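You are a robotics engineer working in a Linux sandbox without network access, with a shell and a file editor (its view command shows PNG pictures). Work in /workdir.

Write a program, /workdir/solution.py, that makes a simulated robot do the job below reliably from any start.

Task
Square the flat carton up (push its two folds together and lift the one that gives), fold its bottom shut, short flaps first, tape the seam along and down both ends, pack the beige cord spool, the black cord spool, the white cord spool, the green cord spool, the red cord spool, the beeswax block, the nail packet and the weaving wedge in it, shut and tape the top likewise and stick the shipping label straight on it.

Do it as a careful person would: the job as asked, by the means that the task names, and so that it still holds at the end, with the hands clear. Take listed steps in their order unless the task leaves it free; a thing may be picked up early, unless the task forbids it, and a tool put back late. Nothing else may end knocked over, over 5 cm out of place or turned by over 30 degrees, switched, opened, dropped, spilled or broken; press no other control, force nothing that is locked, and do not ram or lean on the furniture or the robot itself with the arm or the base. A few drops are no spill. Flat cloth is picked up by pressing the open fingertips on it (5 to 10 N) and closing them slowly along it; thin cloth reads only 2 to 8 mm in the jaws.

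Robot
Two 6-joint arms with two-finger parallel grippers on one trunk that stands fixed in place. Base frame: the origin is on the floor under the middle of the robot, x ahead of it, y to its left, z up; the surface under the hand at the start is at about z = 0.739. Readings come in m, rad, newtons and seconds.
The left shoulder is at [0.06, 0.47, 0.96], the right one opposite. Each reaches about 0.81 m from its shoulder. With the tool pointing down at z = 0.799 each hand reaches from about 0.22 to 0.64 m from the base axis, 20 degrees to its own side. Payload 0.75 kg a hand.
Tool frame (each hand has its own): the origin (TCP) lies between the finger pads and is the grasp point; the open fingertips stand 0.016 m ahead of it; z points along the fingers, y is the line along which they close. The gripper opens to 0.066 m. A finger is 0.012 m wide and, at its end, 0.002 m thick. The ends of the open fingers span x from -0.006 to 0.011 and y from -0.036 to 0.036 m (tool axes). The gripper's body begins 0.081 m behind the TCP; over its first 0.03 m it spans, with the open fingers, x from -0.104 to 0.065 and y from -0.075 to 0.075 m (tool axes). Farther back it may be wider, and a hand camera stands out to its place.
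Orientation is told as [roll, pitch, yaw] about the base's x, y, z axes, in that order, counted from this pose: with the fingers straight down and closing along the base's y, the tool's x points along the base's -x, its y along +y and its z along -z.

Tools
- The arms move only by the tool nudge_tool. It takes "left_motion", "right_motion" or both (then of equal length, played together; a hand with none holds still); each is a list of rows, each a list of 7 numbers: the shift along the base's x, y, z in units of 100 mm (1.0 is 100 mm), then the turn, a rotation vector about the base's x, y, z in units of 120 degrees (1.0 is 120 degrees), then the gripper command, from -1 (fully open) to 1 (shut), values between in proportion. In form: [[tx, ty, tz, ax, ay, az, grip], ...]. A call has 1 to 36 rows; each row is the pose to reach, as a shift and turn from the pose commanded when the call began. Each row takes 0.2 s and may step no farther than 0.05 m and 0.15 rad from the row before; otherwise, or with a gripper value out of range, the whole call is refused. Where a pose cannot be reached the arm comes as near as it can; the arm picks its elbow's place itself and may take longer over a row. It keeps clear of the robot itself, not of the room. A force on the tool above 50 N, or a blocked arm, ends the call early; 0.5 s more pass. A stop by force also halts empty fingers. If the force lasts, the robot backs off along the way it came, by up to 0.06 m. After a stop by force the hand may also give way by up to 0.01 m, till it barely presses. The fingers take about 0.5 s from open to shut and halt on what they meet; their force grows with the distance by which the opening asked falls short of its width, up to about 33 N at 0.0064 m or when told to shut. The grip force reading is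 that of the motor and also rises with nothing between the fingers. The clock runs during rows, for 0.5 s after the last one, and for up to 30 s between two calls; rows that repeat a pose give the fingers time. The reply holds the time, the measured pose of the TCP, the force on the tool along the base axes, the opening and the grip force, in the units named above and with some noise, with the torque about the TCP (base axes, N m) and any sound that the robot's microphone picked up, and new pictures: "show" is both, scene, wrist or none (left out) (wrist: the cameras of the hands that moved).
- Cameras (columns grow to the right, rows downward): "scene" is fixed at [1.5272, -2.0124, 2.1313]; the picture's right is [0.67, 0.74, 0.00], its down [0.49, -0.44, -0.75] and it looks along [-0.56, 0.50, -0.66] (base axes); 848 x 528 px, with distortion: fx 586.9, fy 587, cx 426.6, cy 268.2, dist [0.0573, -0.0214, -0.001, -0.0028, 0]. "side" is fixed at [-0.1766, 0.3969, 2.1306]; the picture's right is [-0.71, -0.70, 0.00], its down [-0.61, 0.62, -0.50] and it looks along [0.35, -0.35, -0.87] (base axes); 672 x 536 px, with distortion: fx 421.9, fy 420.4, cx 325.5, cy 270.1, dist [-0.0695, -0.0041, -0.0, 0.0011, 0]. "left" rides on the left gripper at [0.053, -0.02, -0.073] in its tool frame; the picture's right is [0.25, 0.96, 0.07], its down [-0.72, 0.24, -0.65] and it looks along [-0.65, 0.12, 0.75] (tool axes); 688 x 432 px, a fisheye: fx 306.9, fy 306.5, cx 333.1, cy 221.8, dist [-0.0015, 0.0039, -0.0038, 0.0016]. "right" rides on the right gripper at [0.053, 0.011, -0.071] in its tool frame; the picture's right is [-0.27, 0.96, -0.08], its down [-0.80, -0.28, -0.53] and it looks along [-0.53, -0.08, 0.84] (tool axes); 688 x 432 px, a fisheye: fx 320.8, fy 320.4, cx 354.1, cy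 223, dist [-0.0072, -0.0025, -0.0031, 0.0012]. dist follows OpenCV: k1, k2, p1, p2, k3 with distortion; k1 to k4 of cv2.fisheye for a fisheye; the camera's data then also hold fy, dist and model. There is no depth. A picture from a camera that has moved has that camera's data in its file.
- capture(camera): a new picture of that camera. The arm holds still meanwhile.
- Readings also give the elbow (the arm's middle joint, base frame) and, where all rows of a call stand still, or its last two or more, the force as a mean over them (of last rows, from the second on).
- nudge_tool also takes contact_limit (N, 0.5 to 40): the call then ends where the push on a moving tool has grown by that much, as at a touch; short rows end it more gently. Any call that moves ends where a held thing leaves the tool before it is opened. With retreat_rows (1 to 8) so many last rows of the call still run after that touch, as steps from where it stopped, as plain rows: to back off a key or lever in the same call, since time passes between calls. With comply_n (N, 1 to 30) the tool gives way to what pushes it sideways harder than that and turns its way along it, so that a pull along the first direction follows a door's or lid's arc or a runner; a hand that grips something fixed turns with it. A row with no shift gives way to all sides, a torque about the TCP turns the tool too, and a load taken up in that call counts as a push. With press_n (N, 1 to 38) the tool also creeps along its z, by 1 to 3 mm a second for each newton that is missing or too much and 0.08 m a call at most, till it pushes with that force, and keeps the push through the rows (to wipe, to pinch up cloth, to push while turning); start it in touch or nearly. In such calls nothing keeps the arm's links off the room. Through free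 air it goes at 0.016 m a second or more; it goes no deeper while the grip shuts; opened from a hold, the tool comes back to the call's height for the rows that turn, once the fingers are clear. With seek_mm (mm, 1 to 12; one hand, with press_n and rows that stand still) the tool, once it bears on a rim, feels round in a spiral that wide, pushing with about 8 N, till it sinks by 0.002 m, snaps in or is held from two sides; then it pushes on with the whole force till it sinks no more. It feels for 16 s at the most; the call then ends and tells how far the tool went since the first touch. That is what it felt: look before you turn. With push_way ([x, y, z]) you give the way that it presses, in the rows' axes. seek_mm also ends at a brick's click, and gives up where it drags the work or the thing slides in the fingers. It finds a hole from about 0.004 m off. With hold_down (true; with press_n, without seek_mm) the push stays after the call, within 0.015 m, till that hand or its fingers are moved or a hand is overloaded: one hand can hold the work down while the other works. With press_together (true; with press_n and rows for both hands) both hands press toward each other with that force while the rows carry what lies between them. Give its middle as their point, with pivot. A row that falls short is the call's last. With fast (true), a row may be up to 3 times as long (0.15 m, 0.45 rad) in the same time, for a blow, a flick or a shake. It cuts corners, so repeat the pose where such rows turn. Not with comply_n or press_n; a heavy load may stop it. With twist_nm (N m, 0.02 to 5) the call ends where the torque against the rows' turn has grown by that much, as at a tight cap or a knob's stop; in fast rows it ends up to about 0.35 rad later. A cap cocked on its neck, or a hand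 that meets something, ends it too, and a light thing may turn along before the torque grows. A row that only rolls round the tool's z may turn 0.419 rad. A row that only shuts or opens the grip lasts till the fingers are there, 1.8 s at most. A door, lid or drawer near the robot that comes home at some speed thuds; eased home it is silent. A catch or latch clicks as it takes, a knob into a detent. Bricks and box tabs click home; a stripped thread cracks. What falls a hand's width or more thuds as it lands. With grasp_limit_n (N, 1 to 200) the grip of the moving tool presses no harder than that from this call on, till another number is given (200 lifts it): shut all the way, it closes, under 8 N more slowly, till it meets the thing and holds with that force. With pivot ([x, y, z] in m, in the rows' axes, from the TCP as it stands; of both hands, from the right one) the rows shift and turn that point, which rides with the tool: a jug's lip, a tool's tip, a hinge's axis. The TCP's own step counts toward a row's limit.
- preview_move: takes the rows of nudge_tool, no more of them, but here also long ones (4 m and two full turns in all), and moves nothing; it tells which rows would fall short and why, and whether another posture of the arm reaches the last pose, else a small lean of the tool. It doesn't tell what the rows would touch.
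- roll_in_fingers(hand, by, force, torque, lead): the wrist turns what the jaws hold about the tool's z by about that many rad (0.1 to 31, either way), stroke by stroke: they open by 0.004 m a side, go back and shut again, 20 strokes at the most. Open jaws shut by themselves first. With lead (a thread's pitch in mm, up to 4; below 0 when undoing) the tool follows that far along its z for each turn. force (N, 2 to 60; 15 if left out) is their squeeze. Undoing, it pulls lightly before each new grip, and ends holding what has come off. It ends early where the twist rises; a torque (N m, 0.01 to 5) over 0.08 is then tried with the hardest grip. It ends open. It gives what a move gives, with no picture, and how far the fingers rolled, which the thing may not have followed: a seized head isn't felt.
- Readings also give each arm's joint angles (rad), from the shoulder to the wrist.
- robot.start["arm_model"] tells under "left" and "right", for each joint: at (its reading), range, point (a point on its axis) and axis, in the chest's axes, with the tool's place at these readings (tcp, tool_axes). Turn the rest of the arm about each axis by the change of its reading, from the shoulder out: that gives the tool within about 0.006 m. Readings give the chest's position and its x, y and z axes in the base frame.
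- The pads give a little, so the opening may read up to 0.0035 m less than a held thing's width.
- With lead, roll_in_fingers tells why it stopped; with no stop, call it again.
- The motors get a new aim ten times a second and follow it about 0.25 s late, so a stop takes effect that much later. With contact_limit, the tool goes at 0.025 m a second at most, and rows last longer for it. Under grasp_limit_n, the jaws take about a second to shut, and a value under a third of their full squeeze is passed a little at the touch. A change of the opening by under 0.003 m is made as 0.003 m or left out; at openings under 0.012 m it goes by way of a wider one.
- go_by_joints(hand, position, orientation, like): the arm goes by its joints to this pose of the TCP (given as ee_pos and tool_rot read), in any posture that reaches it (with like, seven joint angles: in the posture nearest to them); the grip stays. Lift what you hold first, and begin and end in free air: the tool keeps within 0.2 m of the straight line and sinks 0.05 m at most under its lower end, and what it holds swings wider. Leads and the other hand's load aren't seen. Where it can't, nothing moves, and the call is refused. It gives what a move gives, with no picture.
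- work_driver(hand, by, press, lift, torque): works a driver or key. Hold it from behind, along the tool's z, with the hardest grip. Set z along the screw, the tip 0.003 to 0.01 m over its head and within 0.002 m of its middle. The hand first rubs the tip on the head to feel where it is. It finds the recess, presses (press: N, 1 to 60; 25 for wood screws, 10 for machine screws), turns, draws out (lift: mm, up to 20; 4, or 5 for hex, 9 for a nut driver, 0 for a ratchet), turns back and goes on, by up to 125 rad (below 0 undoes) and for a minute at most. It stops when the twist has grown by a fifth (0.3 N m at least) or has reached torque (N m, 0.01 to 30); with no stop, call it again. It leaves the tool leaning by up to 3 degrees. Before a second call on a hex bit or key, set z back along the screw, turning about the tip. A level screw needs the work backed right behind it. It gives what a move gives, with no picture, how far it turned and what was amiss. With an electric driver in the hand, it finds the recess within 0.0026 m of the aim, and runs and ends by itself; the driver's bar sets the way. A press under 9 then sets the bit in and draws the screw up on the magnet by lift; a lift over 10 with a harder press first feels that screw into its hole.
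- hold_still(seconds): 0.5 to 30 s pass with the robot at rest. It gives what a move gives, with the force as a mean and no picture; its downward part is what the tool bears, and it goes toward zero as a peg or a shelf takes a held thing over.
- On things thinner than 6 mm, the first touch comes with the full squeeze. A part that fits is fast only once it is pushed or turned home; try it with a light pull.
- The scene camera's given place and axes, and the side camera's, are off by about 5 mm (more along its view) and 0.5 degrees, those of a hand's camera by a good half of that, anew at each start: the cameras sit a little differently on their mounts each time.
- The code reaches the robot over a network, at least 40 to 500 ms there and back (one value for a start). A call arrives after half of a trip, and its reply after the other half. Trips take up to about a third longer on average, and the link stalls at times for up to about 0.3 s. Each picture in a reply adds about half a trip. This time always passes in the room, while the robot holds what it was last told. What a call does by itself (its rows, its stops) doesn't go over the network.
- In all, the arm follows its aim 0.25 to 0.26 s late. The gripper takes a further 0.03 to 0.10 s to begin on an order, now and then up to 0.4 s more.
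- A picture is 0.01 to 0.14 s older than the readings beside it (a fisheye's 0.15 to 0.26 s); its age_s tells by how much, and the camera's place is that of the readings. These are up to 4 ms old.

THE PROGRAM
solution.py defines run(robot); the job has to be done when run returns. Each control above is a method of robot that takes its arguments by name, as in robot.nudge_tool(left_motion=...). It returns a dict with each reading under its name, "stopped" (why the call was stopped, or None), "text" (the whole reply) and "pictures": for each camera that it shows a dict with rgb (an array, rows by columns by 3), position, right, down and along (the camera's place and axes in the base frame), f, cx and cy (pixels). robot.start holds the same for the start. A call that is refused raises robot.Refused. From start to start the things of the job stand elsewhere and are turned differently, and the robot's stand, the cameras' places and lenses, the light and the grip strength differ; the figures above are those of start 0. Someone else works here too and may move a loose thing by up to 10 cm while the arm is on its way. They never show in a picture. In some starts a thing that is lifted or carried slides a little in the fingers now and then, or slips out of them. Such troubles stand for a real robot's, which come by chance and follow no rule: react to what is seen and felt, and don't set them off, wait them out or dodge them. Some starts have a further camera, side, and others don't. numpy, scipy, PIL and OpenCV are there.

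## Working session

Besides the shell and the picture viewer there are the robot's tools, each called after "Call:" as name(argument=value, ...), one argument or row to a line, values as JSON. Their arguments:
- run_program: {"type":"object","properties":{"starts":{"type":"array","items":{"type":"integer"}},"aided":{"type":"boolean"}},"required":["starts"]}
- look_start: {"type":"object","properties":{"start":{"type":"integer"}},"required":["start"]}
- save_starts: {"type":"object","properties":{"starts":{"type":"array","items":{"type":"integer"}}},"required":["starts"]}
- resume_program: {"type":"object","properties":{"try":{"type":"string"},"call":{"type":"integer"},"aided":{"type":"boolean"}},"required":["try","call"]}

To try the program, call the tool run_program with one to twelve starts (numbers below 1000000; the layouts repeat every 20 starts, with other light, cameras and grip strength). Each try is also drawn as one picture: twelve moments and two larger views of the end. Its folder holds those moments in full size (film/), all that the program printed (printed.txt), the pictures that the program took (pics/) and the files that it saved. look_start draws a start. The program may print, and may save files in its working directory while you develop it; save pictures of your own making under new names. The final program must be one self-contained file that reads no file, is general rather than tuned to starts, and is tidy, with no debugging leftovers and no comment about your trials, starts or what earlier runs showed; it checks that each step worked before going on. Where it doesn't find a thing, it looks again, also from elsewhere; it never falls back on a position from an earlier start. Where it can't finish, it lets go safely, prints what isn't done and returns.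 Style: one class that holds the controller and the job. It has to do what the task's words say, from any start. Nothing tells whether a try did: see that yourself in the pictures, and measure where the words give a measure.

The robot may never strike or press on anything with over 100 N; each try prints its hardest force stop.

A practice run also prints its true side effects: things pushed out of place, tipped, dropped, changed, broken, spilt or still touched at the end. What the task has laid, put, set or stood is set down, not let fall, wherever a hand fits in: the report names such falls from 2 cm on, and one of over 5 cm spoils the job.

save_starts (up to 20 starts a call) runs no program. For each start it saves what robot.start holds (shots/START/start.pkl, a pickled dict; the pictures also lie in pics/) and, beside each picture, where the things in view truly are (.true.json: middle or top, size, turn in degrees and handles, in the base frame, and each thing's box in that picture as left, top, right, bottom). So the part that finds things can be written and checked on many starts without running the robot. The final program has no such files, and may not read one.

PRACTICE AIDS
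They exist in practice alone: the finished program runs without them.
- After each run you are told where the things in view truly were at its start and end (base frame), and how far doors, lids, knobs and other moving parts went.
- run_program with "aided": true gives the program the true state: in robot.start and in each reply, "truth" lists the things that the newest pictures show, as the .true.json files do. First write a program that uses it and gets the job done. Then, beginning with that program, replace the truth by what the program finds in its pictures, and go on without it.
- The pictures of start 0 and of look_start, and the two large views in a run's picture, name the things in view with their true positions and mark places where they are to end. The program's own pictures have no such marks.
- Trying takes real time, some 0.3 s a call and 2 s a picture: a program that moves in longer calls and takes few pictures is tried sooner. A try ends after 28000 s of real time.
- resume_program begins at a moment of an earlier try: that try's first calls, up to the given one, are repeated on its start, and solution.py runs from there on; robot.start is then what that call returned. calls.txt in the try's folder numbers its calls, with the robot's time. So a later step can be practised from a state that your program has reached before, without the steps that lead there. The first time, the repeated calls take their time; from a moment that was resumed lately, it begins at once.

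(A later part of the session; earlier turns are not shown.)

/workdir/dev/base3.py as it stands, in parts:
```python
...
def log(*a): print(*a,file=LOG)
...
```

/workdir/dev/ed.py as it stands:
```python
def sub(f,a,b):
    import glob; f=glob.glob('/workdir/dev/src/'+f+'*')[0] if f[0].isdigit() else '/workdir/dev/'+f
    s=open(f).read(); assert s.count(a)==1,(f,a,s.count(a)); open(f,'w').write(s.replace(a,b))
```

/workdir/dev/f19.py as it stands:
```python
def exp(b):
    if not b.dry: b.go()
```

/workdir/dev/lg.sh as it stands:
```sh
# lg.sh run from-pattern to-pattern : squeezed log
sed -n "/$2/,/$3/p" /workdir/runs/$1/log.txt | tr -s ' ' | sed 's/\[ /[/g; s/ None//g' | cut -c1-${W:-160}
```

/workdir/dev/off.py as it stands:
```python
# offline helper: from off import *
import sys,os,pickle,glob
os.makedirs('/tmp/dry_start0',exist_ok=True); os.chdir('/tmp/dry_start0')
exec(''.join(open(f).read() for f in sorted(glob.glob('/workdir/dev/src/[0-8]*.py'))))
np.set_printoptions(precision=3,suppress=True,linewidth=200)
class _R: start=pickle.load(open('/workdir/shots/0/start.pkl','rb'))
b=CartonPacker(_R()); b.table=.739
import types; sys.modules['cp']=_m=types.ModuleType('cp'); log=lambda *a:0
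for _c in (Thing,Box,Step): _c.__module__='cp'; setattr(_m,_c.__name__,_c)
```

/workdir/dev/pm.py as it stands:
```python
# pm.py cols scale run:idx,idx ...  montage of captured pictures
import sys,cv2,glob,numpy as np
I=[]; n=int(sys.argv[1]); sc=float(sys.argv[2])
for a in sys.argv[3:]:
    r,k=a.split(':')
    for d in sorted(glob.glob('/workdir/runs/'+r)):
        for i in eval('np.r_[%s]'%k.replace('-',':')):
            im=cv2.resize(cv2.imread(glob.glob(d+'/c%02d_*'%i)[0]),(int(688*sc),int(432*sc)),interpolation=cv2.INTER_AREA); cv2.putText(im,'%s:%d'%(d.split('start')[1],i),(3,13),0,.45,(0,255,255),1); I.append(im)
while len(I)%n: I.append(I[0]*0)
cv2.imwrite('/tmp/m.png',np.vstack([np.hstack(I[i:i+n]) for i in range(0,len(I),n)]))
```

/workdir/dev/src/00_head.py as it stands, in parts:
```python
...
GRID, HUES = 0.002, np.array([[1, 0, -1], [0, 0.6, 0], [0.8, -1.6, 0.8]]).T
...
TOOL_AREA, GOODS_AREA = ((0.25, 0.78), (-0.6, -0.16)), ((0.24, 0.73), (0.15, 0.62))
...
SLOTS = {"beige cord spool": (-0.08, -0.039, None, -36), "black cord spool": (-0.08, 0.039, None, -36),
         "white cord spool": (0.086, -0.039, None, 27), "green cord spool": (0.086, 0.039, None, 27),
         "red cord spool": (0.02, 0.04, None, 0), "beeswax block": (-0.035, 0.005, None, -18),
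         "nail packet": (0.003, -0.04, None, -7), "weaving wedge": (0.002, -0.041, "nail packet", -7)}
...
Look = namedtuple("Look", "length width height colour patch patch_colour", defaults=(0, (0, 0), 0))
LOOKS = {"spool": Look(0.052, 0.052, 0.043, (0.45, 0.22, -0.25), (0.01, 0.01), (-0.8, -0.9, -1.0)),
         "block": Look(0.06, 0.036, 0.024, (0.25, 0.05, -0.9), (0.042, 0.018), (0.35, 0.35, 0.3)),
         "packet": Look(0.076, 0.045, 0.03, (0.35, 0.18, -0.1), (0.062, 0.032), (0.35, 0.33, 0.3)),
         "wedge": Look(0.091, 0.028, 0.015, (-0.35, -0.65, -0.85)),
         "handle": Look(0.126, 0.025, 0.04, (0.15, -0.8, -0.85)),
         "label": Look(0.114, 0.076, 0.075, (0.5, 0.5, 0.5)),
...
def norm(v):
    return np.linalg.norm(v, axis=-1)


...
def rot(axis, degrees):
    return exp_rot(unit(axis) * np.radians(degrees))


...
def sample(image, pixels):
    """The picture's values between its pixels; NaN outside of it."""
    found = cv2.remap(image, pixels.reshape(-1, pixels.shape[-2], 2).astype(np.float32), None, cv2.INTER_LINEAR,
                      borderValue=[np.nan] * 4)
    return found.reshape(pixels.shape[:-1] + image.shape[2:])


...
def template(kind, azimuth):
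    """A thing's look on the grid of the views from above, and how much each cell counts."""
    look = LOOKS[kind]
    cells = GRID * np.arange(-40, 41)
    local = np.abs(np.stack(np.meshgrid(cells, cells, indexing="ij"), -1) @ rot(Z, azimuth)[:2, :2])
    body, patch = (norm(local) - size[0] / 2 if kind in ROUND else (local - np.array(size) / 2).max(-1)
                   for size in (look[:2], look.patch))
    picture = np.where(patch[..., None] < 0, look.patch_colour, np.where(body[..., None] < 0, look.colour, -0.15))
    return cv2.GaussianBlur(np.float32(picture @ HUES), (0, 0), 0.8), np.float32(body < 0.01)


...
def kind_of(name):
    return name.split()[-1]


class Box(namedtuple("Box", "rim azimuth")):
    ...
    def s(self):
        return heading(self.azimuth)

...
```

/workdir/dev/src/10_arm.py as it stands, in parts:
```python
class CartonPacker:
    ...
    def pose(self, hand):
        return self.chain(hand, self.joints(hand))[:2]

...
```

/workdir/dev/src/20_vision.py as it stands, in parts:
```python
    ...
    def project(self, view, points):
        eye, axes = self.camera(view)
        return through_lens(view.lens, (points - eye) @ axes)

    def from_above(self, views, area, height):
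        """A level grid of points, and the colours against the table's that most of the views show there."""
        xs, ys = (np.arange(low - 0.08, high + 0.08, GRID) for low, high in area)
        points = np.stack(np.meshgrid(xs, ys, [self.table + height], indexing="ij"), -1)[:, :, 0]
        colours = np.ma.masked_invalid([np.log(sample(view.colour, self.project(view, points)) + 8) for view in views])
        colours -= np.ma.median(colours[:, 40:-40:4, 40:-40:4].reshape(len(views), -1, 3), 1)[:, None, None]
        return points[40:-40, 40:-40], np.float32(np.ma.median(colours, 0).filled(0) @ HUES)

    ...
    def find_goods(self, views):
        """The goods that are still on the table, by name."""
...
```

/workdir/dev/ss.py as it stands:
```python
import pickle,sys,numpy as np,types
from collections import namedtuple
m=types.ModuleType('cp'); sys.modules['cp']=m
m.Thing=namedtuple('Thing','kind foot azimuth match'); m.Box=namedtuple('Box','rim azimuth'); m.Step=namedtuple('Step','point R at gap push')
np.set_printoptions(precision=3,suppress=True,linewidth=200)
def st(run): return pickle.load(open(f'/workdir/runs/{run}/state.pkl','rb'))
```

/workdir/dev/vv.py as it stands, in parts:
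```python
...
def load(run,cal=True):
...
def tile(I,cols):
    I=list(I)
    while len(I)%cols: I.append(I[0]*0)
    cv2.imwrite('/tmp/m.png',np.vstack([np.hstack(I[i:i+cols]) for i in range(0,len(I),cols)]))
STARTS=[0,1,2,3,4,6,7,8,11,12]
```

View /tmp/m.png

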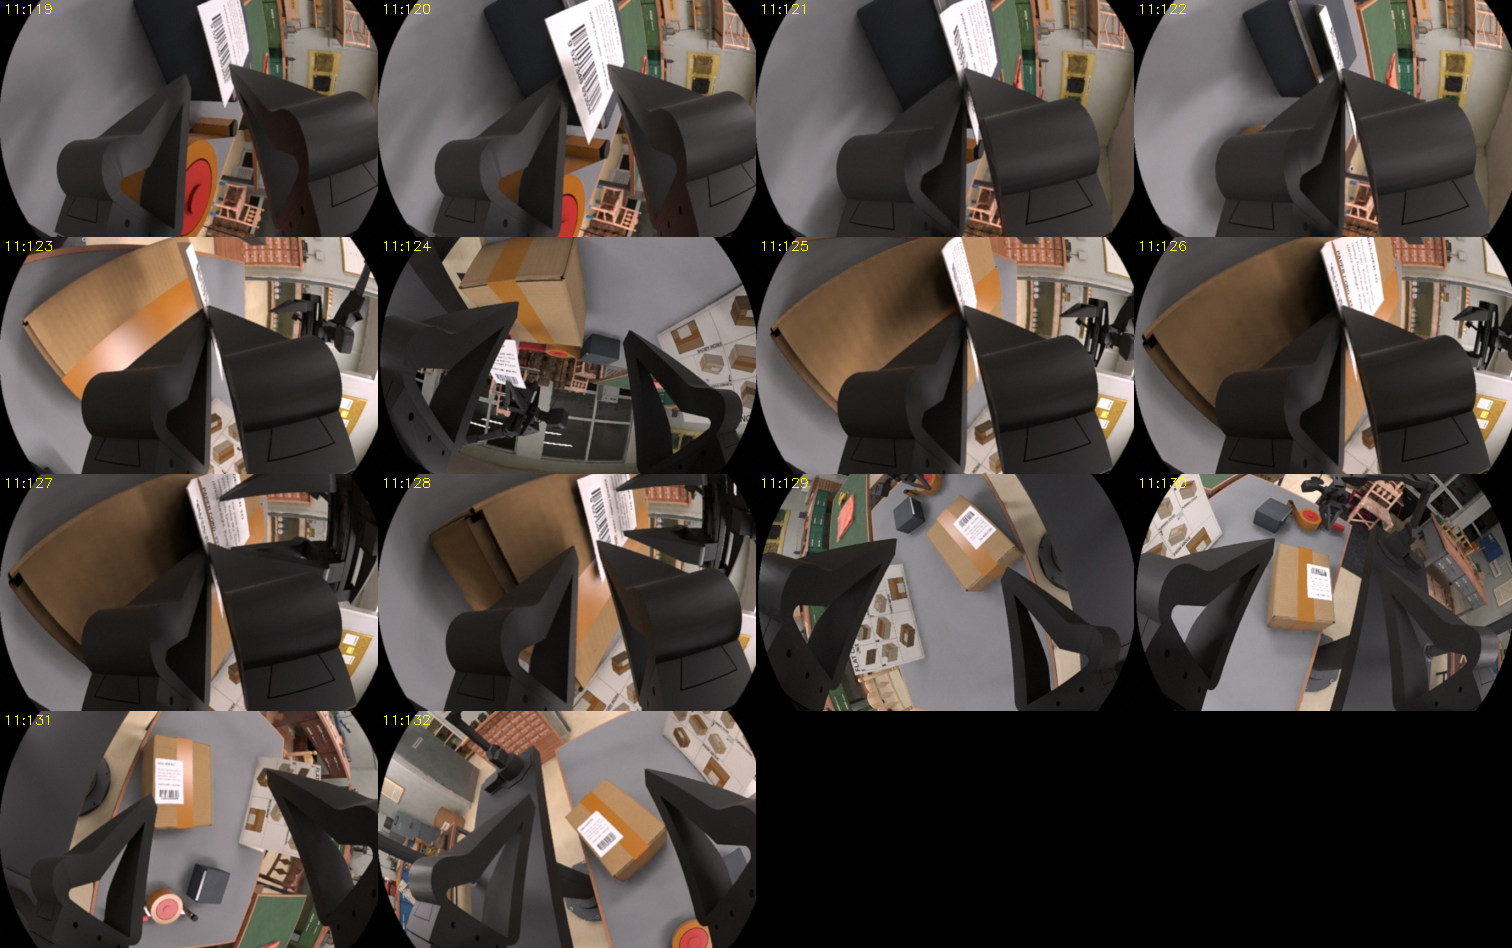

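```bash
cd /workdir && grep -h -B2 "shove_box" runs/068_start*/log.txt | cut -c1-260 | grep -v TROUBLE; W=150 sh dev/lg.sh 068_start7 'STEP 5 ' END | grep -v -E "^#[0-9]+ L|^box|TROUBLE"
```

```text
#461 L625 l [ 1  0 -1] r [0 1 2] 90 [0.36, 0.052, 0.746] -62.0 bT=1 fT=-1
   TEXT #464: right hand out of reach, approached as far as the arm can: row 3 (row 3: the arm can't take that pose from this posture; short by 0.013 m and 0.035 rad)
--
#484 L625 l [-1  0 -1] r [-1  0 -2] 90 [0.36, 0.052, 0.746] -62.0 bT=1 fT=-1
   TEXT #487: right hand out of reach, approached as far as the arm can: row 3 (row 3: the arm can't take that pose from this posture; short by 0.015 m and 0.035 rad)
--
#250 L625 l [0 1 1] r [-1  1 -1] 90 [0.379, 0.005, 0.924] -34.0 
   TEXT #256: right hand out of reach, approached as far as the arm can: row 1 (row 1: the arm can't take that pose from this posture; short by 0.013 m and 0.035 rad)
== STEP 5 pack the beige cord spool #426 t1130 pic86
beige cord spool [0.57 0.272 0.742] 0.5 [0.006 0.012 0. ] 0.45
beige cord spool [0.568 0.276 0.742] 0.47 [0.002 0.008 0. ] 0.43
width 0.0342
 [0.364, 0.049] -59.0 bei(257,172,22;0)
== STEP 6 pack the black cord spool #507 t1310 pic105
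black cord spool [0.5 0.262 0.742] 0.65 [0. 0. 0.] 0.65
width 0.0511
 TEXT #521: heard: thud
 [0.364, 0.049] -59.0 bei(257,172,22;0) bla(-48,33,29;0)
== STEP 7 pack the white cord spool #524 t1342 pic107
white cord spool [0.548 0.358 0.742] 0.58 [-0.074 -0.022 0. ] 0.47
white cord spool [0.55 0.278 0.742] 0.75 [0.002 -0.002 0. ] 0.83
width 0.0518
 [0.358, 0.062] -59.0 bei(243,170,22;0) bla(-47,33,29;0) whi(86,-39,29;0)
== STEP 8 pack the green cord spool #603 t1519 pic124
green cord spool [0.398 0.352 0.742] 0.52 [-0.006 0.002 0. ] 0.76
width 0.0515
 [0.358, 0.062] -59.0 bei(83,39,29;0) bla(-47,33,29;0) whi(89,-55,29;0) gre(220,104,22;0)
== STEP 9 pack the red cord spool #620 t1549 pic126
red cord spool [0.468 0.334 0.742] 0.6 [-0.004 0.002 0. ] 0.63
width 0.0522
 [0.358, 0.062] -59.0 bei(83,39,29;0) bla(-47,33,29;0) whi(89,-55,29;0) gre(220,104,22;0) red(13,41,27;4)
== STEP 10 pack the beeswax block #637 t1581 pic128
beeswax block [0.602 0.542 0.742] 0.48 [-0.01 0.014 0. ] 0.4
beeswax block [0.604 0.542 0.742] 0.47 [-0.01 0.014 0. ] 0.4
beeswax block [0.52 0.554 0.742] 0.47 [-0.01 0.014 0. ] 0.41
END 738
```

```bash
cd /workdir && cat dev/vv.py; python3 dev/pm.py 3 0.7 068_start7:20-26
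```

```text
# offline views: from vv import *; b,V,T=load('063_start0')
import sys,time,json; sys.path.insert(0,'/workdir/dev')
import os; os.path.exists("/tmp/m.png") and os.remove("/tmp/m.png")
from off import *
def load(run,cal=True):
    st=int(run.split('start')[1]); L=pickle.load(open(f'/workdir/runs/{run}/log.pkl','rb'))[0]
    class R: start=pickle.load(open(f'/workdir/shots/{st%20}/start.pkl','rb'))
    b=CartonPacker(R()); b.st=st; V=[]; T={}; b.TT=[]
    for c,o,r in L:
        b.reading=o; b.robot.hold_still=lambda seconds:o; b.robot.capture=lambda camera:r; V.append(b.view(c) if c in HANDS else None); t={t['name']:t for t in r.get('truth') or []}; T.update(t); b.TT.append(t)
    b.rgb=[r['pictures'][c]['rgb'] for c,o,r in L]
    if cal:
        if run<'064': C=pickle.load(open('/workdir/dev/calib2.pkl','rb'))[st]
        else: S=pickle.load(open(f'/workdir/runs/{run}/state.pkl','rb')); C=S[max(S)]
        b.offset,b.mount,b.table=C['offset'],C['mount'],C['table']
    return b,V,T
def show(b,V,idx,P=None,cols=4,sc=.5,crop=None):
    I=[]
    for i in idx:
        im=b.rgb[i][...,::-1].copy(); im[np.isnan(V[i].colour[...,0]),0]|=96
        if crop is not None:
            c=b.project(V[i],np.array(crop[0])); M=np.array([[sc,0,crop[1]/2-sc*c[0]],[0,sc,crop[1]/2-sc*c[1]]]); im=cv2.warpAffine(im,M,(crop[1],crop[1]),flags=cv2.INTER_CUBIC)
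        else: M=np.array([[sc,0,0],[0,sc,0]]); im=cv2.resize(im,None,fx=sc,fy=sc,interpolation=cv2.INTER_AREA)
        if P is not None:
            for u,v in (b.project(V[i],P).reshape(-1,2)*sc+M[:,2]).round().astype(int):
                if 0<=u<im.shape[1] and 0<=v<im.shape[0]: im[v,u]=(0,255,0)
        cv2.putText(im,'%d:%d'%(b.st,i),(3,13),0,.45,(0,255,255),1); I.append(im)
    if cols: tile(I,cols)
    return I
def tile(I,cols):
    I=list(I)
    while len(I)%cols: I.append(I[0]*0)
    cv2.imwrite('/tmp/m.png',np.vstack([np.hstack(I[i:i+cols]) for i in range(0,len(I),cols)]))
STARTS=[0,1,2,3,4,6,7,8,11,12]
```

View /tmp/m.png

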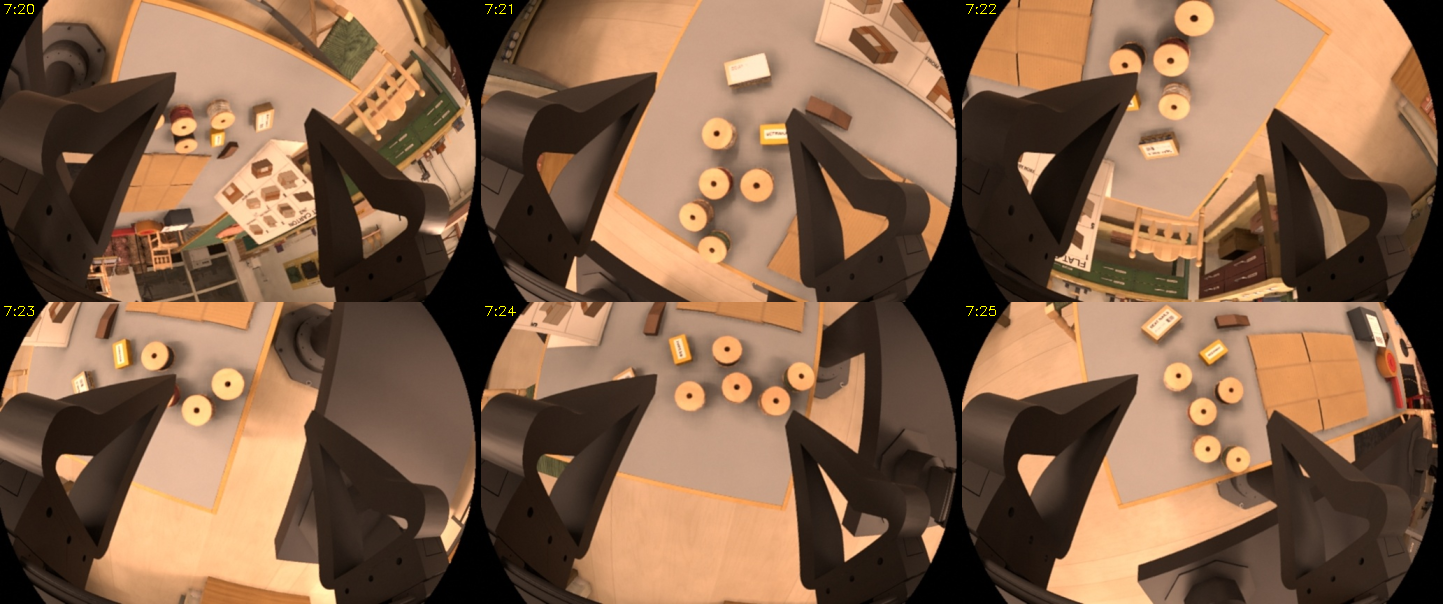

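```bash
cd /workdir && python3 - <<'P'
import sys; sys.path.insert(0,'dev')
from vv import *
b,V,T=load('068_start7')
I=[]
for vs in [V[20:26]]+[[v] for v in V[20:26]]+[V[95:101]]:
    p,pic=b.from_above(vs,GOODS_AREA,.043); I.append(np.clip(128*np.exp(pic@np.linalg.inv(HUES)),0,255).astype('u1')[::-1,::-1,::-1])
tile(I,4)
for n,g in b.find_goods(V[20:26]).items(): print(n,g.foot[:2],round(g.match,2),b.TT[21].get(n,{}).get('centre'))
print(b.offset,b.mount,b.table)
P
```

```text
beeswax block [0.58  0.262] 0.88 [0.568, 0.27, 0.754]
nail packet [0.676 0.346] 0.63 [0.666, 0.356, 0.757]
weaving wedge [0.638 0.188] 0.66 [0.636, 0.19, 0.753]
black cord spool [0.49  0.264] 0.67 [0.476, 0.272, 0.765]
green cord spool [0.55  0.356] 0.66 [0.334, 0.305, 0.765]
red cord spool [0.468 0.336] 0.64 [0.453, 0.342, 0.765]
white cord spool [0.37 0.17] 0.54 [0.536, 0.366, 0.765]
beige cord spool [0.396 0.352] 0.5 [0.379, 0.359, 0.765]
{'left': array([ 0.035,  0.005, -0.005, -0.047, -0.078,  0.036]), 'right': array([-0.017,  0.005, -0.001, -0.011, -0.003, -0.053])} {'left': array([ 0.001,  0.003,  0.001, -0.003, -0.   , -0.001]), 'right': array([-0.002, -0.005,  0.006,  0.001,  0.   ,  0.   ])} 0.7422175264723191
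```

View /tmp/m.png

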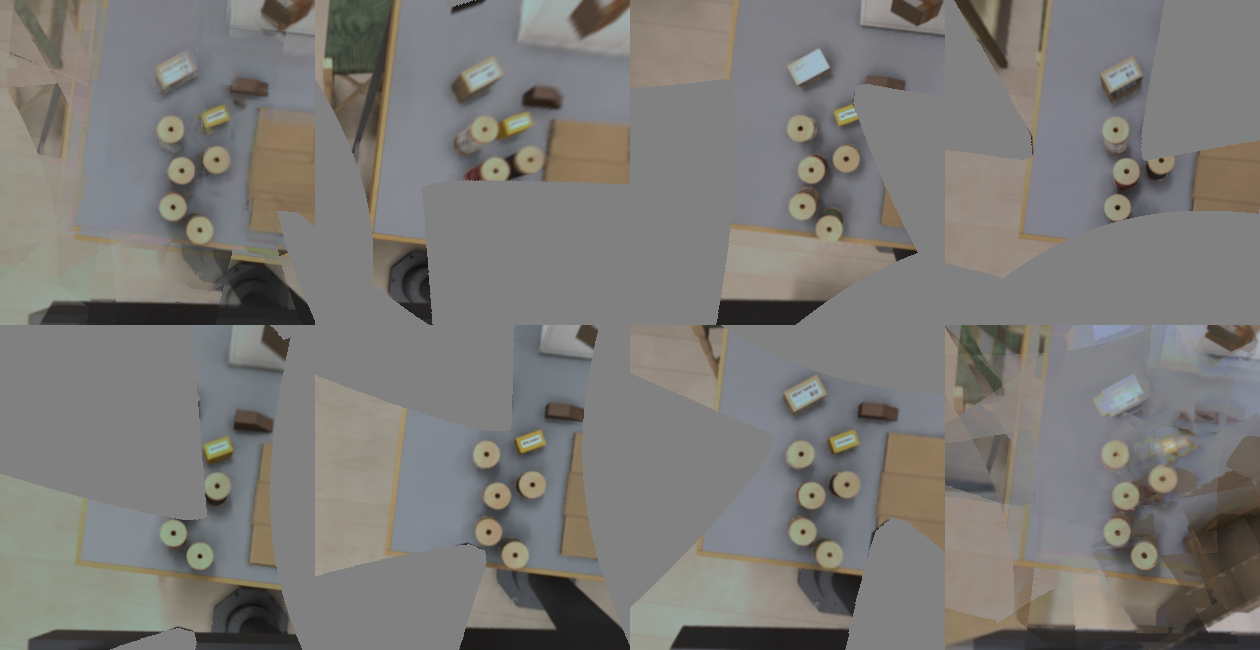

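```bash
cd /workdir && cat > dev/gd.py <<'P'
# build goods dataset -> dev/gd.pkl : per set, rectified log colours per kind + truth in program's frame
import sys; sys.path.insert(0,'/workdir/dev')
from vv import *
D=[]
for run,sets in [(f'063_start{s}',[range(21,28)]) for s in STARTS]+[('068_start2',[range(20,26)]),('068_start11',[range(20,26)]),('068_start7',[range(20,26),range(95,101)])]:
    b,V,T=load(run)
    for idx in sets:
        vs=[V[i] for i in idx if V[i] is not None and V[i].hand=='left']; T={}
        for i in idx: T.update(b.TT[i])
        R={}
        for k in('spool','block','packet','wedge'):
            xs,ys=(np.arange(l-.08,h+.08,GRID) for l,h in GOODS_AREA); P=np.stack(np.meshgrid(xs,ys,[b.table+LOOKS[k].height],indexing='ij'),-1)[:,:,0]
            R[k]=np.float16([sample(v.colour,b.project(v,P)) for v in vs])
        D.append((run[1:3]+'_'+str(b.st),R,{n:np.array(T[n]['centre'][:2]) for n in SLOTS if n in T},P[40:-40,40:-40,:2]))
pickle.dump(D,open('/workdir/dev/gd.pkl','wb'))
P
python3 dev/gd.py; cat > dev/ge.py <<'P'
import sys; sys.path.insert(0,'/workdir/dev')
from vv import *
import off,warnings; warnings.simplefilter('ignore')
D=pickle.load(open('/workdir/dev/gd.pkl','rb'))
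def pics(mode):
    out=[]
    for n,R,T,P in D:
        o={}
        for k,c in R.items():
            c=np.log(np.float32(c)+8); s=c[:,40:-40:4,40:-40:4].reshape(len(c),-1,3)
            if mode: w=s[...,0]-s[...,2]; s=np.where((w<np.nanmedian(w,1,keepdims=True))[...,None],s,np.nan)
            o[k]=np.ma.median(np.ma.masked_invalid(c-np.nanmedian(s,1)[:,None,None]),0).filled(0)
        out.append(o)
    return out
def ev(PI,kind,score,az=None):
    r=[]
    for (n,R,T,P),o in zip(D,PI):
        m=np.max([score(o[kind],kind,a) for a in ([0] if kind=='spool' else range(-90,90,10))],0)
        t=[p for k,p in T.items() if kind_of(k)==kind]; d=np.array([norm(P-p) for p in t])
        r.append((min(m[x<.025].max() for x in d),m[d.min(0)>.04].max()))
    r=np.array(r); print(kind,' '.join('%d/%d'%tuple(100*x) for x in r),'| min %.2f gap %.2f'%(r[:,0].min(),(r[:,0]-r[:,1]).min()))
def ncc(H):
    def f(p,kind,a):
        off.HUES=H; t,m=template(kind,a); return np.nan_to_num(cv2.matchTemplate(np.float32(p@H),t,cv2.TM_CCOEFF_NORMED,mask=m),posinf=0,neginf=0)
    return f
if __name__=='__main__':
    print([d[0] for d in D]); PI=pics(1); pickle.dump(PI,open('/workdir/dev/gpi.pkl','wb'))
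    for w in (1,.4):
        for k in('spool','block','packet','wedge'): ev(PI,k,ncc(HUES*[w,1,w]))
    tile([np.clip(128*np.exp(o['packet']),0,255).astype('u1')[::-1,::-1,::-1][25:-25,25:-25] for o in PI],5)
P
time python3 dev/ge.py
```

```text
['63_0', '63_1', '63_2', '63_3', '63_4', '63_6', '63_7', '63_8', '63_11', '63_12', '68_2', '68_11', '68_7', '68_7']
spool 56/55 60/44 68/48 69/45 82/43 66/53 45/49 75/54 70/53 77/56 76/46 79/49 41/54 32/43 | min 0.32 gap -0.13
block 90/47 88/49 69/48 69/50 56/43 74/52 84/45 75/43 73/43 84/43 67/47 88/43 87/46 64/47 | min 0.57 gap 0.13
packet 86/42 75/40 84/44 81/38 74/46 84/46 66/42 75/43 70/41 63/40 84/44 80/39 63/42 49/42 | min 0.50 gap 0.07
wedge 65/47 83/51 84/46 77/53 66/50 66/45 66/51 75/44 71/47 85/49 78/48 65/43 65/49 62/50 | min 0.62 gap 0.12
spool 62/43 58/39 69/36 66/36 74/36 69/46 60/45 72/48 65/48 75/42 77/36 77/45 58/44 52/34 | min 0.53 gap 0.14
block 82/48 83/41 64/47 63/48 60/44 72/48 81/46 78/46 70/42 75/45 62/47 82/44 83/47 65/45 | min 0.60 gap 0.14
packet 89/57 74/61 85/62 80/58 82/69 87/72 78/55 85/57 78/55 76/64 84/64 84/59 77/58 72/60 | min 0.73 gap 0.12
wedge 62/54 75/57 77/53 65/46 62/58 66/43 69/64 76/40 61/64 78/58 71/64 64/61 66/65 67/64 | min 0.61 gap -0.03
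real	0m50.307s
user	0m50.760s
sys	0m0.613s
```

View /tmp/m.png

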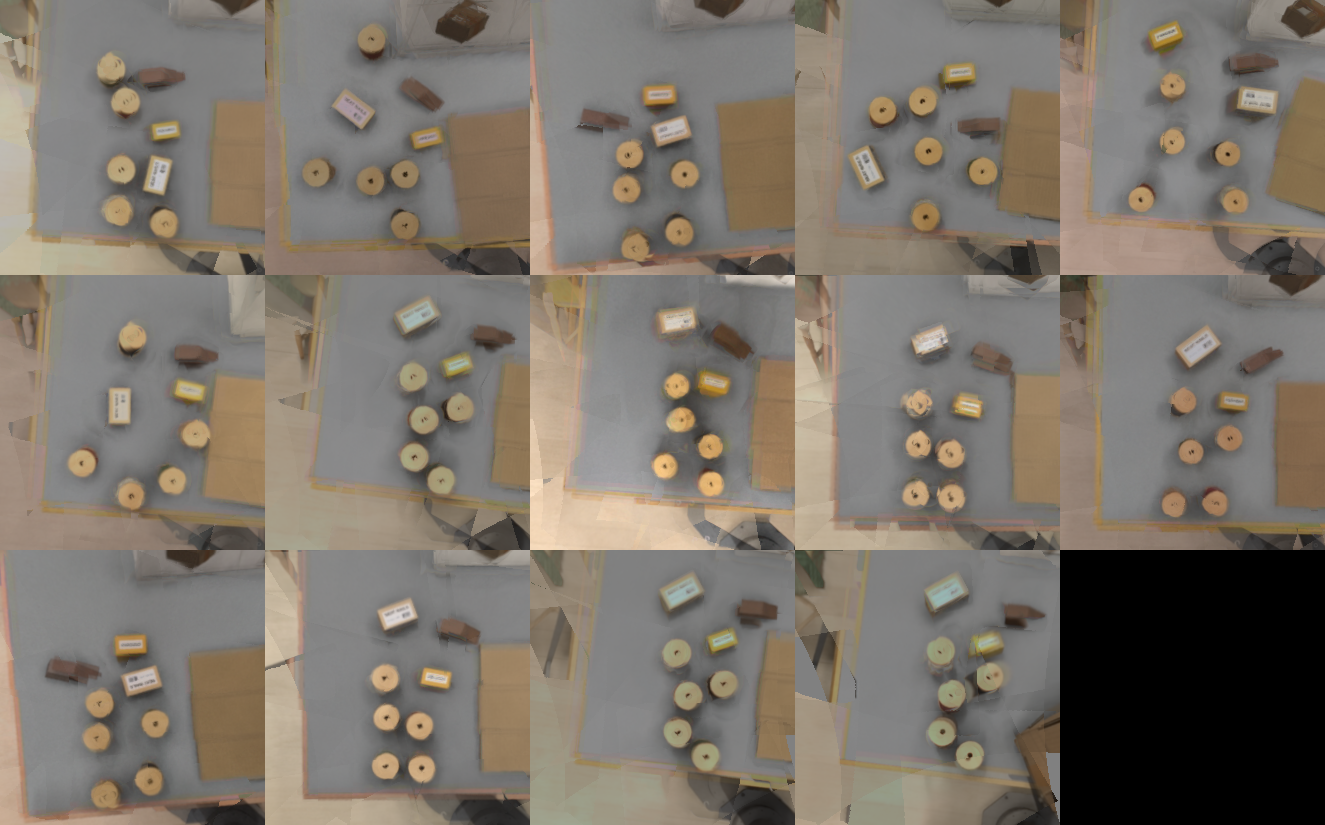

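```bash
cd /workdir && cat > /tmp/a.py <<'P'
import sys; sys.path.insert(0,'/workdir/dev')
from ge import *
PI=pickle.load(open('/workdir/dev/gpi.pkl','rb')); H0=HUES.copy(); I=[]
for kind in('spool','block','packet','wedge'):
    A=[]; az=[0] if kind=='spool' else list(range(-90,90,5)); f=ncc(H0*[.6,1,.6])
    for (n,R,T,P),o in list(zip(D,PI))[:-1]:
        m=np.array([f(o[kind],kind,a) for a in az])
        for k,p in T.items():
            if kind_of(k)!=kind: continue
            t,r,c=np.unravel_index((m*(norm(P-p)<.025)).argmax(),m.shape)
            g=np.stack(np.meshgrid(np.arange(-32,33),np.arange(-32,33),indexing='ij'),-1)@rot(Z,az[t])[:2,:2].T+[r+40,c+40]
            A.append(sample(np.float32(o[kind]),g[...,::-1]))
    A=np.array(A); M=np.nanmean(A,0); M=(M+M[::-1]+M[:,::-1]+M[::-1,::-1])/4
    print(kind); print(' along',*[(100*M[32+i,32]).round().astype(int) for i in range(0,30,2 if kind!='wedge' else 4)][:11 if kind=='spool' else 99])
    if kind!='spool': print(' across',*[(100*M[32,32+i]).round().astype(int) for i in range(0,19,2)])
    I+=[cv2.resize(np.clip(128*np.exp(a),0,255).astype('u1')[...,::-1],None,fx=1.6,fy=1.6) for a in [M,*A[::5 if kind=='spool' else 1][:13]]]
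tile(I,14)
P
python3 /tmp/a.py | tr -s ' '
```

```text
spool
 along [ -64 -99 -158] [-13 -38 -81] [ 32 14 -20] [ 34 16 -18] [ 34 16 -17] [ 34 16 -17] [ 23 7 -20] [ -9 -20 -35] [-25 -30 -37] [-24 -28 -32] [-21 -25 -30]
block
 along [18 15 7] [19 15 8] [16 12 5] [19 15 8] [22 18 8] [32 24 3] [ 32 16 -33] [ 17 -3 -64] [ -8 -22 -51] [-18 -25 -32] [-17 -21 -22] [-15 -16 -18] [-12 -13 -15] [ -8 -9 -12] [-5 -6 -9]
 across [18 15 7] [32 29 21] [34 24 -6] [ 31 12 -57] [ 18 -4 -72] [-21 -36 -74] [-30 -38 -57] [-29 -33 -45] [-23 -25 -29] [-17 -19 -20]
packet
 along [39 38 36] [39 38 36] [38 36 35] [37 35 34] [37 35 34] [36 35 33] [37 35 33] [38 34 28] [33 23 4] [ 17 4 -16] [-11 -19 -30] [-20 -23 -29] [-18 -20 -22] [-15 -16 -17] [-12 -13 -13]
 across [39 38 36] [36 35 32] [31 28 25] [37 34 30] [34 26 12] [ 23 9 -13] [-13 -21 -32] [-30 -34 -38] [-30 -32 -34] [-27 -28 -30]
wedge
 along [-32 -58 -76] [-36 -61 -80] [-38 -64 -83] [-38 -65 -85] [-38 -64 -85] [-39 -62 -79] [-23 -29 -33] [-11 -12 -13]
 across [-32 -58 -76] [-38 -64 -83] [-46 -71 -88] [-47 -67 -80] [-38 -51 -61] [-28 -37 -44] [-21 -28 -33] [-16 -19 -21] [-12 -13 -14] [ -9 -10 -10]
```

View /tmp/m.png

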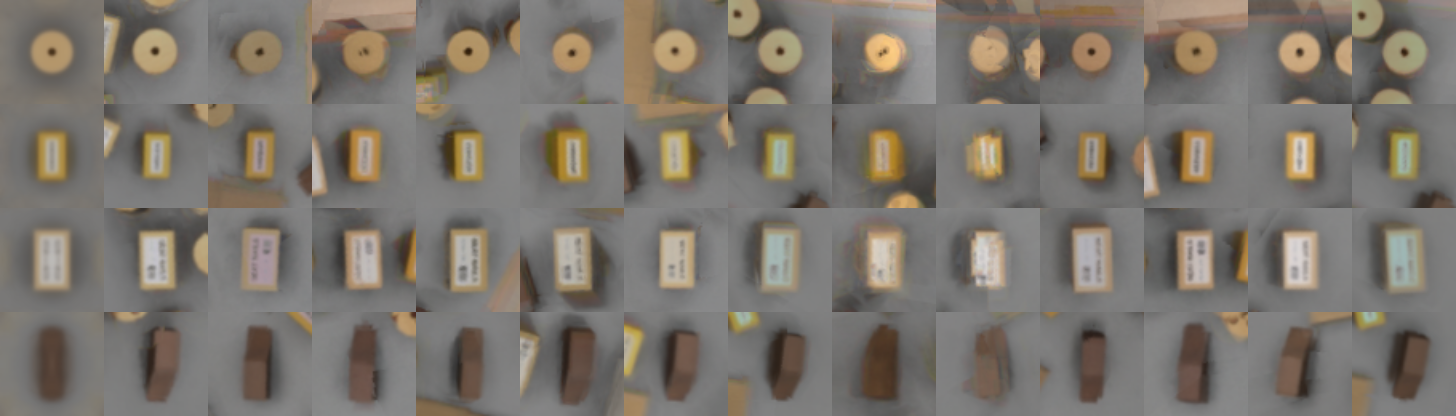

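```bash
cd /workdir && python3 - <<'P'
import sys; sys.path.insert(0,'dev')
from ed import sub
sub('00','(0.45, 0.22, -0.25), (0.01, 0.01), (-0.8, -0.9, -1.0))','(0.34, 0.18, -0.12), (0.009, 0.009), (-0.7, -1.1, -1.6))')
sub('00','Look(0.06, 0.036, 0.024, (0.25, 0.05, -0.9), (0.042, 0.018), (0.35, 0.35, 0.3))','Look(0.06, 0.036, 0.024, (0.3, 0.12, -0.65), (0.044, 0.017), (0.25, 0.24, 0.2))')
sub('00','(0.35, 0.18, -0.1), (0.062, 0.032), (0.35, 0.33, 0.3))','(0.3, 0.17, -0.05), (0.062, 0.032), (0.37, 0.37, 0.37))')
sub('00','look.colour, -0.15)','look.colour, -0.22)')
sub('ge.py',"m[d.min(0)>.04].max()))","m[d.min(0)>.04].max(),m[np.min([norm(P-p) for p in T.values()],0)>.045].max()))")
sub('ge.py',"'%d/%d'%","'%d/%d/%d'%")
sub('ge.py',"gap %.2f'%(r[:,0].min(),(r[:,0]-r[:,1]).min())","gap %.2f %.2f'%(r[:,0].min(),(r[:,0]-r[:,1]).min(),(r[:,0]-r[:,2]).min())")
P
cat > /tmp/a.py <<'P'
import sys; sys.path.insert(0,'/workdir/dev')
from ge import *
PI=pickle.load(open('/workdir/dev/gpi.pkl','rb')); H0=HUES.copy()
for k,ws in(('spool',(.3,.6)),('block',(.7,)),('packet',(.7,)),('wedge',(.7,1.3))):
    for w in ws: ev(PI,k,ncc(H0*[w,1,w*.6]))
P
python3 /tmp/a.py
```

```text
spool 72/42/39 61/38/37 72/38/32 70/38/34 73/44/44 75/46/38 74/38/35 69/40/40 61/45/38 78/37/32 80/40/37 83/41/36 74/37/36 67/38/38 | min 0.61 gap 0.16 0.23
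spool 69/41/41 63/35/32 71/35/34 73/37/37 80/35/35 74/48/38 65/40/34 76/44/39 68/47/41 82/43/31 80/36/36 84/42/40 62/43/43 53/32/29 | min 0.54 gap 0.19 0.19
block 88/52/38 88/46/38 70/51/37 67/52/42 59/45/40 76/50/49 84/48/42 77/48/46 73/48/39 81/47/40 68/49/38 89/47/40 87/50/46 65/48/48 | min 0.59 gap 0.14 0.18
packet 89/48/47 74/57/57 86/56/56 79/55/55 81/67/67 84/70/70 77/51/51 83/46/46 77/51/51 74/61/61 85/61/61 85/56/56 76/56/56 68/58/58 | min 0.69 gap 0.10 0.10
wedge 61/47/47 79/51/51 81/48/45 71/53/53 62/56/49 63/48/48 65/53/53 76/44/44 69/51/46 81/49/49 74/52/52 62/44/44 63/52/48 62/52/50 | min 0.61 gap 0.06 0.12
wedge 68/52/52 87/52/52 86/52/50 82/58/58 68/61/55 68/53/53 66/57/57 77/51/51 74/50/50 87/55/55 81/51/51 70/47/47 66/53/53 61/55/55 | min 0.61 gap 0.06 0.06
```

```bash
cd /workdir && cat > /tmp/a.py <<'P'
import sys; sys.path.insert(0,'/workdir/dev')
from ge import *
PI=pickle.load(open('/workdir/dev/gpi.pkl','rb')); H=HUES*[.7,1,.42]; off.HUES=H
def g(mode):
    def f(p,kind,a):
        t,m=template(kind,a); p=np.float32(p@H)
        if mode==2: m=cv2.dilate(m,np.ones((9,9)))
        A,B=(np.nan_to_num(cv2.matchTemplate(p,t,k,mask=m),posinf=0,neginf=0) for k in(cv2.TM_CCOEFF_NORMED,cv2.TM_CCORR_NORMED))
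        return [B,np.minimum(A,B),B][mode]
    return f
for k in('spool','block','packet','wedge'):
    for w in (0,1,2): ev(PI,k,g(w))
P
python3 /tmp/a.py | sed 's/^\([a-z]*\).*|/\1/'
```

```text
spool min 0.68 gap 0.02 0.02
spool min 0.50 gap 0.13 0.13
spool min 0.67 gap 0.05 0.08
block min 0.77 gap 0.07 0.10
block min 0.59 gap 0.14 0.18
block min 0.74 gap 0.05 0.17
packet min 0.71 gap 0.19 0.19
packet min 0.69 gap 0.19 0.19
packet min 0.70 gap 0.15 0.21
wedge min 0.86 gap 0.02 0.02
wedge min 0.61 gap 0.06 0.14
wedge min 0.84 gap 0.07 0.07
```

```bash
cd /workdir && grep -h -E "L1079" runs/068_start*/log.txt | tr -s ' ' | cut -d'r' -f1 | tr '\n' ' '; cd dev; python3 - <<'P'
from ss import *
S=st('068_start7')
for n in list(range(497,506))+list(range(513,524)):
    r=S[n]['reading']; T=S[n]['T']; print(n,np.array(r['left_ee_pos']),np.round(r['left_wrist_force']),round(r['left_finger_gap']*1000,1),r['left_finger_force'],[(T[k]['centre'],T[k]['tilt']) for k in (['beeswax block'] if n<507 else ['black cord spool']) if k in T])
P
```

```text
#326 L1079 l [-1 1 -2]  #343 L1079 l [-1 0 -3]  #360 L1079 l [ 0 3 -4]  #377 L1079 l [ 0 0 -2]  #394 L1079 l [-2 -1 -5]  #411 L1079 l [ 0 1 -3]  #428 L1079 l [2 2 3]  #445 L1079 l [ 1 1 -1]  #325 L1079 l [ 1 2 -3]  #342 L1079 l [-1 0 -2]  #359 L1079 l [ 1 2 -3]  #376 L1079 l [-1 2 -2]  #393 L1079 l [-1 2 -5]  #410 L1079 l [ 2 -2 3]  #427 L1079 l [-2 2 -3]  #444 L1079 l [ 1 2 -1]  #502 L1079 l [ 0 2 -4]  #519 L1079 l [ 0 -2 2]  #598 L1079 l [ 0 1 -2]  #615 L1079 l [-1 -2 1]  #632 L1079 l [-1 0 -3]  497 [0.561 0.291 0.779] [-0.  0.  4.] 34.2 19.4 [([0.561, 0.27, 0.754], 0)]
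498 [0.558 0.287 0.878] [ 1. -0. -3.] 34.2 18.6 [([0.559, 0.264, 0.854], 0)]
499 [0.304 0.228 1.015] [ 5. -2.  0.] 34.2 19.3 [([0.306, 0.203, 0.99], 16)]
500 [ 0.375 -0.018  0.894] [-0. -1.  2.] 34.2 18.7 [([0.373, -0.049, 0.874], 27)]
501 [ 0.376 -0.02   0.815] [-1.  1.  1.] 34.2 18.6 [([0.373, -0.047, 0.793], 27)]
502 [ 0.376 -0.02   0.794] [-4.  5.  5.] 34.2 18.6 [([0.373, -0.047, 0.771], 26)]
503 [ 0.376 -0.02   0.792] [-4.  3.  2.] 46.1 0.0 [([0.371, -0.049, 0.762], 0)]
504 [0.371 0.02  0.999] [ 1. -1. -3.] 46.1 0.1 [([0.371, -0.049, 0.762], 0)]
505 [0.371 0.02  0.999] [ 1. -1. -3.] 46.1 0.1 [([0.371, -0.049, 0.762], 0)]
513 [0.491 0.27  0.779] [0. 0. 2.] 65.9 0.0 [([0.487, 0.27, 0.765], 0)]
514 [0.492 0.27  0.778] [1. 0. 2.] 51.1 19.3 [([0.488, 0.27, 0.765], 0)]
515 [0.491 0.272 0.876] [ 1. -1. -5.] 51.1 19.1 [([0.489, 0.269, 0.866], 0)]
516 [0.304 0.237 1.007] [ 4. -3. -1.] 51.1 19.5 [([0.302, 0.223, 1.001], 18)]
517 [0.449 0.034 0.882] [ 0. -0.  2.] 51.1 19.8 [([0.435, 0.011, 0.877], 26)]
518 [0.453 0.035 0.804] [0. 1. 1.] 51.1 19.3 [([0.434, 0.011, 0.795], 26)]
519 [0.456 0.033 0.792] [-4.  5. 10.] 51.1 19.8 [([0.435, 0.008, 0.782], 26)]
520 [0.456 0.034 0.786] [-1.  2.  3.] 63.4 0.8 [([0.436, 0.009, 0.772], 0)]
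521 [0.41  0.044 0.989] [ 2. -1. -2.] 63.4 0.1 [([0.418, 0.025, 0.772], 0)]
522 [0.41  0.044 0.989] [ 2. -1. -2.] 63.4 0.1 [([0.418, 0.025, 0.772], 0)]
523 [0.305 0.235 1.007] [ 2. -4.  2.] 63.4 0.1 [([0.418, 0.025, 0.772], 0)]
```

```bash
cd /workdir/dev; python3 - <<'P'
from off import *
def st(run): return pickle.load(open(f'/workdir/runs/{run}/state.pkl','rb'))
S=st('068_start7'); b.offset=S[520]['offset']
for n in (514,515,517,518,519,520):
    b.reading=S[n]['reading']; p,R=b.pose('left'); c=np.array(S[n]['T']['black cord spool']['centre'])+[.012,-.008,0]; print(n,1000*R.T@(c-p),p,R[2])
for run in('068_start2','068_start11','068_start7'):
    S=st(run); b.offset=S[300]['offset']
    for n in S:
        if n+1 in S and len(S[n+1]['packed'])>len(S[n]['packed']):
            k=min((k for k in SLOTS if k in S[n]['T']),key=lambda k:norm(np.array(S[n-3]['T'][k]['centre'])-S[n-3]['reading']['left_ee_pos'])); C=[np.array(S[m]['T'][k]['centre']) for m in(n-1,n,n+1)]; B_=S[n]['box']; M=np.array([B_.s,B_.n,Z])*1000
            print(run[-2:],S[n+1]['packed'][-1][:5],k[:5],(M@(C[0]-B_.rim)).round(),S[n-1]['T'][k]['tilt'],'rel',(M@(C[1]-C[0])).round(),S[n]['T'][k]['tilt'],'out',(M@(C[2]-C[1])).round(),S[n+1]['T'][k]['tilt'],S[n]['reading']['left_finger_force'])
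P
```

```text
514 [ 1.55  -0.355  9.768] [0.499 0.265 0.774] [-0.478 -0.    -0.878]
515 [ 2.632 -1.091  9.742] [0.501 0.264 0.876] [-0.481 -0.002 -0.877]
517 [ 1.302  0.709 14.587] [0.438 0.007 0.888] [-0.521  0.438 -0.733]
518 [ 2.745  1.797 15.645] [0.436 0.005 0.807] [-0.518  0.439 -0.734]
519 [ 2.676  0.902 15.233] [0.438 0.003 0.794] [-0.53   0.442 -0.724]
520 [ 4.467  0.474 19.132] [0.437 0.004 0.788] [-0.524  0.442 -0.728]
t2 beige green [-79. -40. -64.] 27 rel [-1. -2. -9.] 0 out [0. 0. 0.] 0 0.1
t2 black black [-78.  37. -64.] 26 rel [-5.  2. -9.] 0 out [0. 0. 0.] 0 0.1
t2 white white [ 91. -40. -65.] 25 rel [ 1. -0. -8.] 0 out [0. 0. 0.] 0 0.1
t2 green beige [ 91.  38. -65.] 25 rel [-1.  3. -8.] 0 out [0. 0. 0.] 0 0.0
t2 red c red c [ 24.  39. -66.] 23 rel [-6.  3. -9.] 5 out [ 0. -1.  0.] 5 0.0
t2 beesw beesw [-40.   4. -78.] 17 rel [-4.  0. -6.] 0 out [0. 0. 0.] 0 0.1
t2 nail  nail  [  8. -41. -71.] 24 rel [ -2.  -5. -10.] 3 out [0. 0. 0.] 3 0.0
t2 weavi weavi [  4. -40. -50.] 24 rel [ 0. -4. -6.] 4 out [ 0. -1.  0.] 3 0.1
11 beige beige [-81. -33. -67.] 27 rel [-0. -4. -9.] 0 out [-0.  1.  0.] 0 0.0
11 black black [-80.  45. -67.] 27 rel [ 1.  5. -9.] 0 out [-0. -1.  0.] 0 0.1
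11 white white [ 92. -34. -67.] 25 rel [ 0. -2. -9.] 0 out [0. 0. 0.] 0 0.1
11 green green [ 94.  44. -67.] 25 rel [ 2.  5. -9.] 0 out [0. 0. 0.] 0 0.1
11 red c red c [ 23.  45. -70.] 24 rel [-3.  3. -8.] 5 out [ 0. -1.  0.] 5 0.0
11 beesw beesw [-32.  11. -83.] 5 rel [ 1.  0. -1.] 7 out [0. 0. 0.] 7 0.0
11 nail  nail  [  9. -33. -71.] 45 rel [  1. -16. -11.] 3 out [0. 0. 0.] 3 0.0
11 weavi weavi [  0. -34. -52.] 24 rel [ 0. 13. -2.] 29 out [  1. -18.  -3.] 3 0.0
t7 beige beesw [-92. -46. -76.] 26 rel [-1. -3. -9.] 0 out [0. 0. 0.] 0 0.0
t7 black black [-73.  35. -65.] 26 rel [  0.   1. -10.] 0 out [23. -8.  0.] 0 0.8
t7 white white [ 97. -45. -66.] 25 rel [ 1. -2. -9.] 0 out [0. 0. 0.] 0 0.0
t7 green beige [ 95.  32. -65.] 26 rel [  1.   0. -10.] 0 out [0. 0. 0.] 0 0.5
t7 red c red c [ 31.  35. -69.] 24 rel [-5.  1. -8.] 4 out [0. 0. 0.] 4 0.0
```

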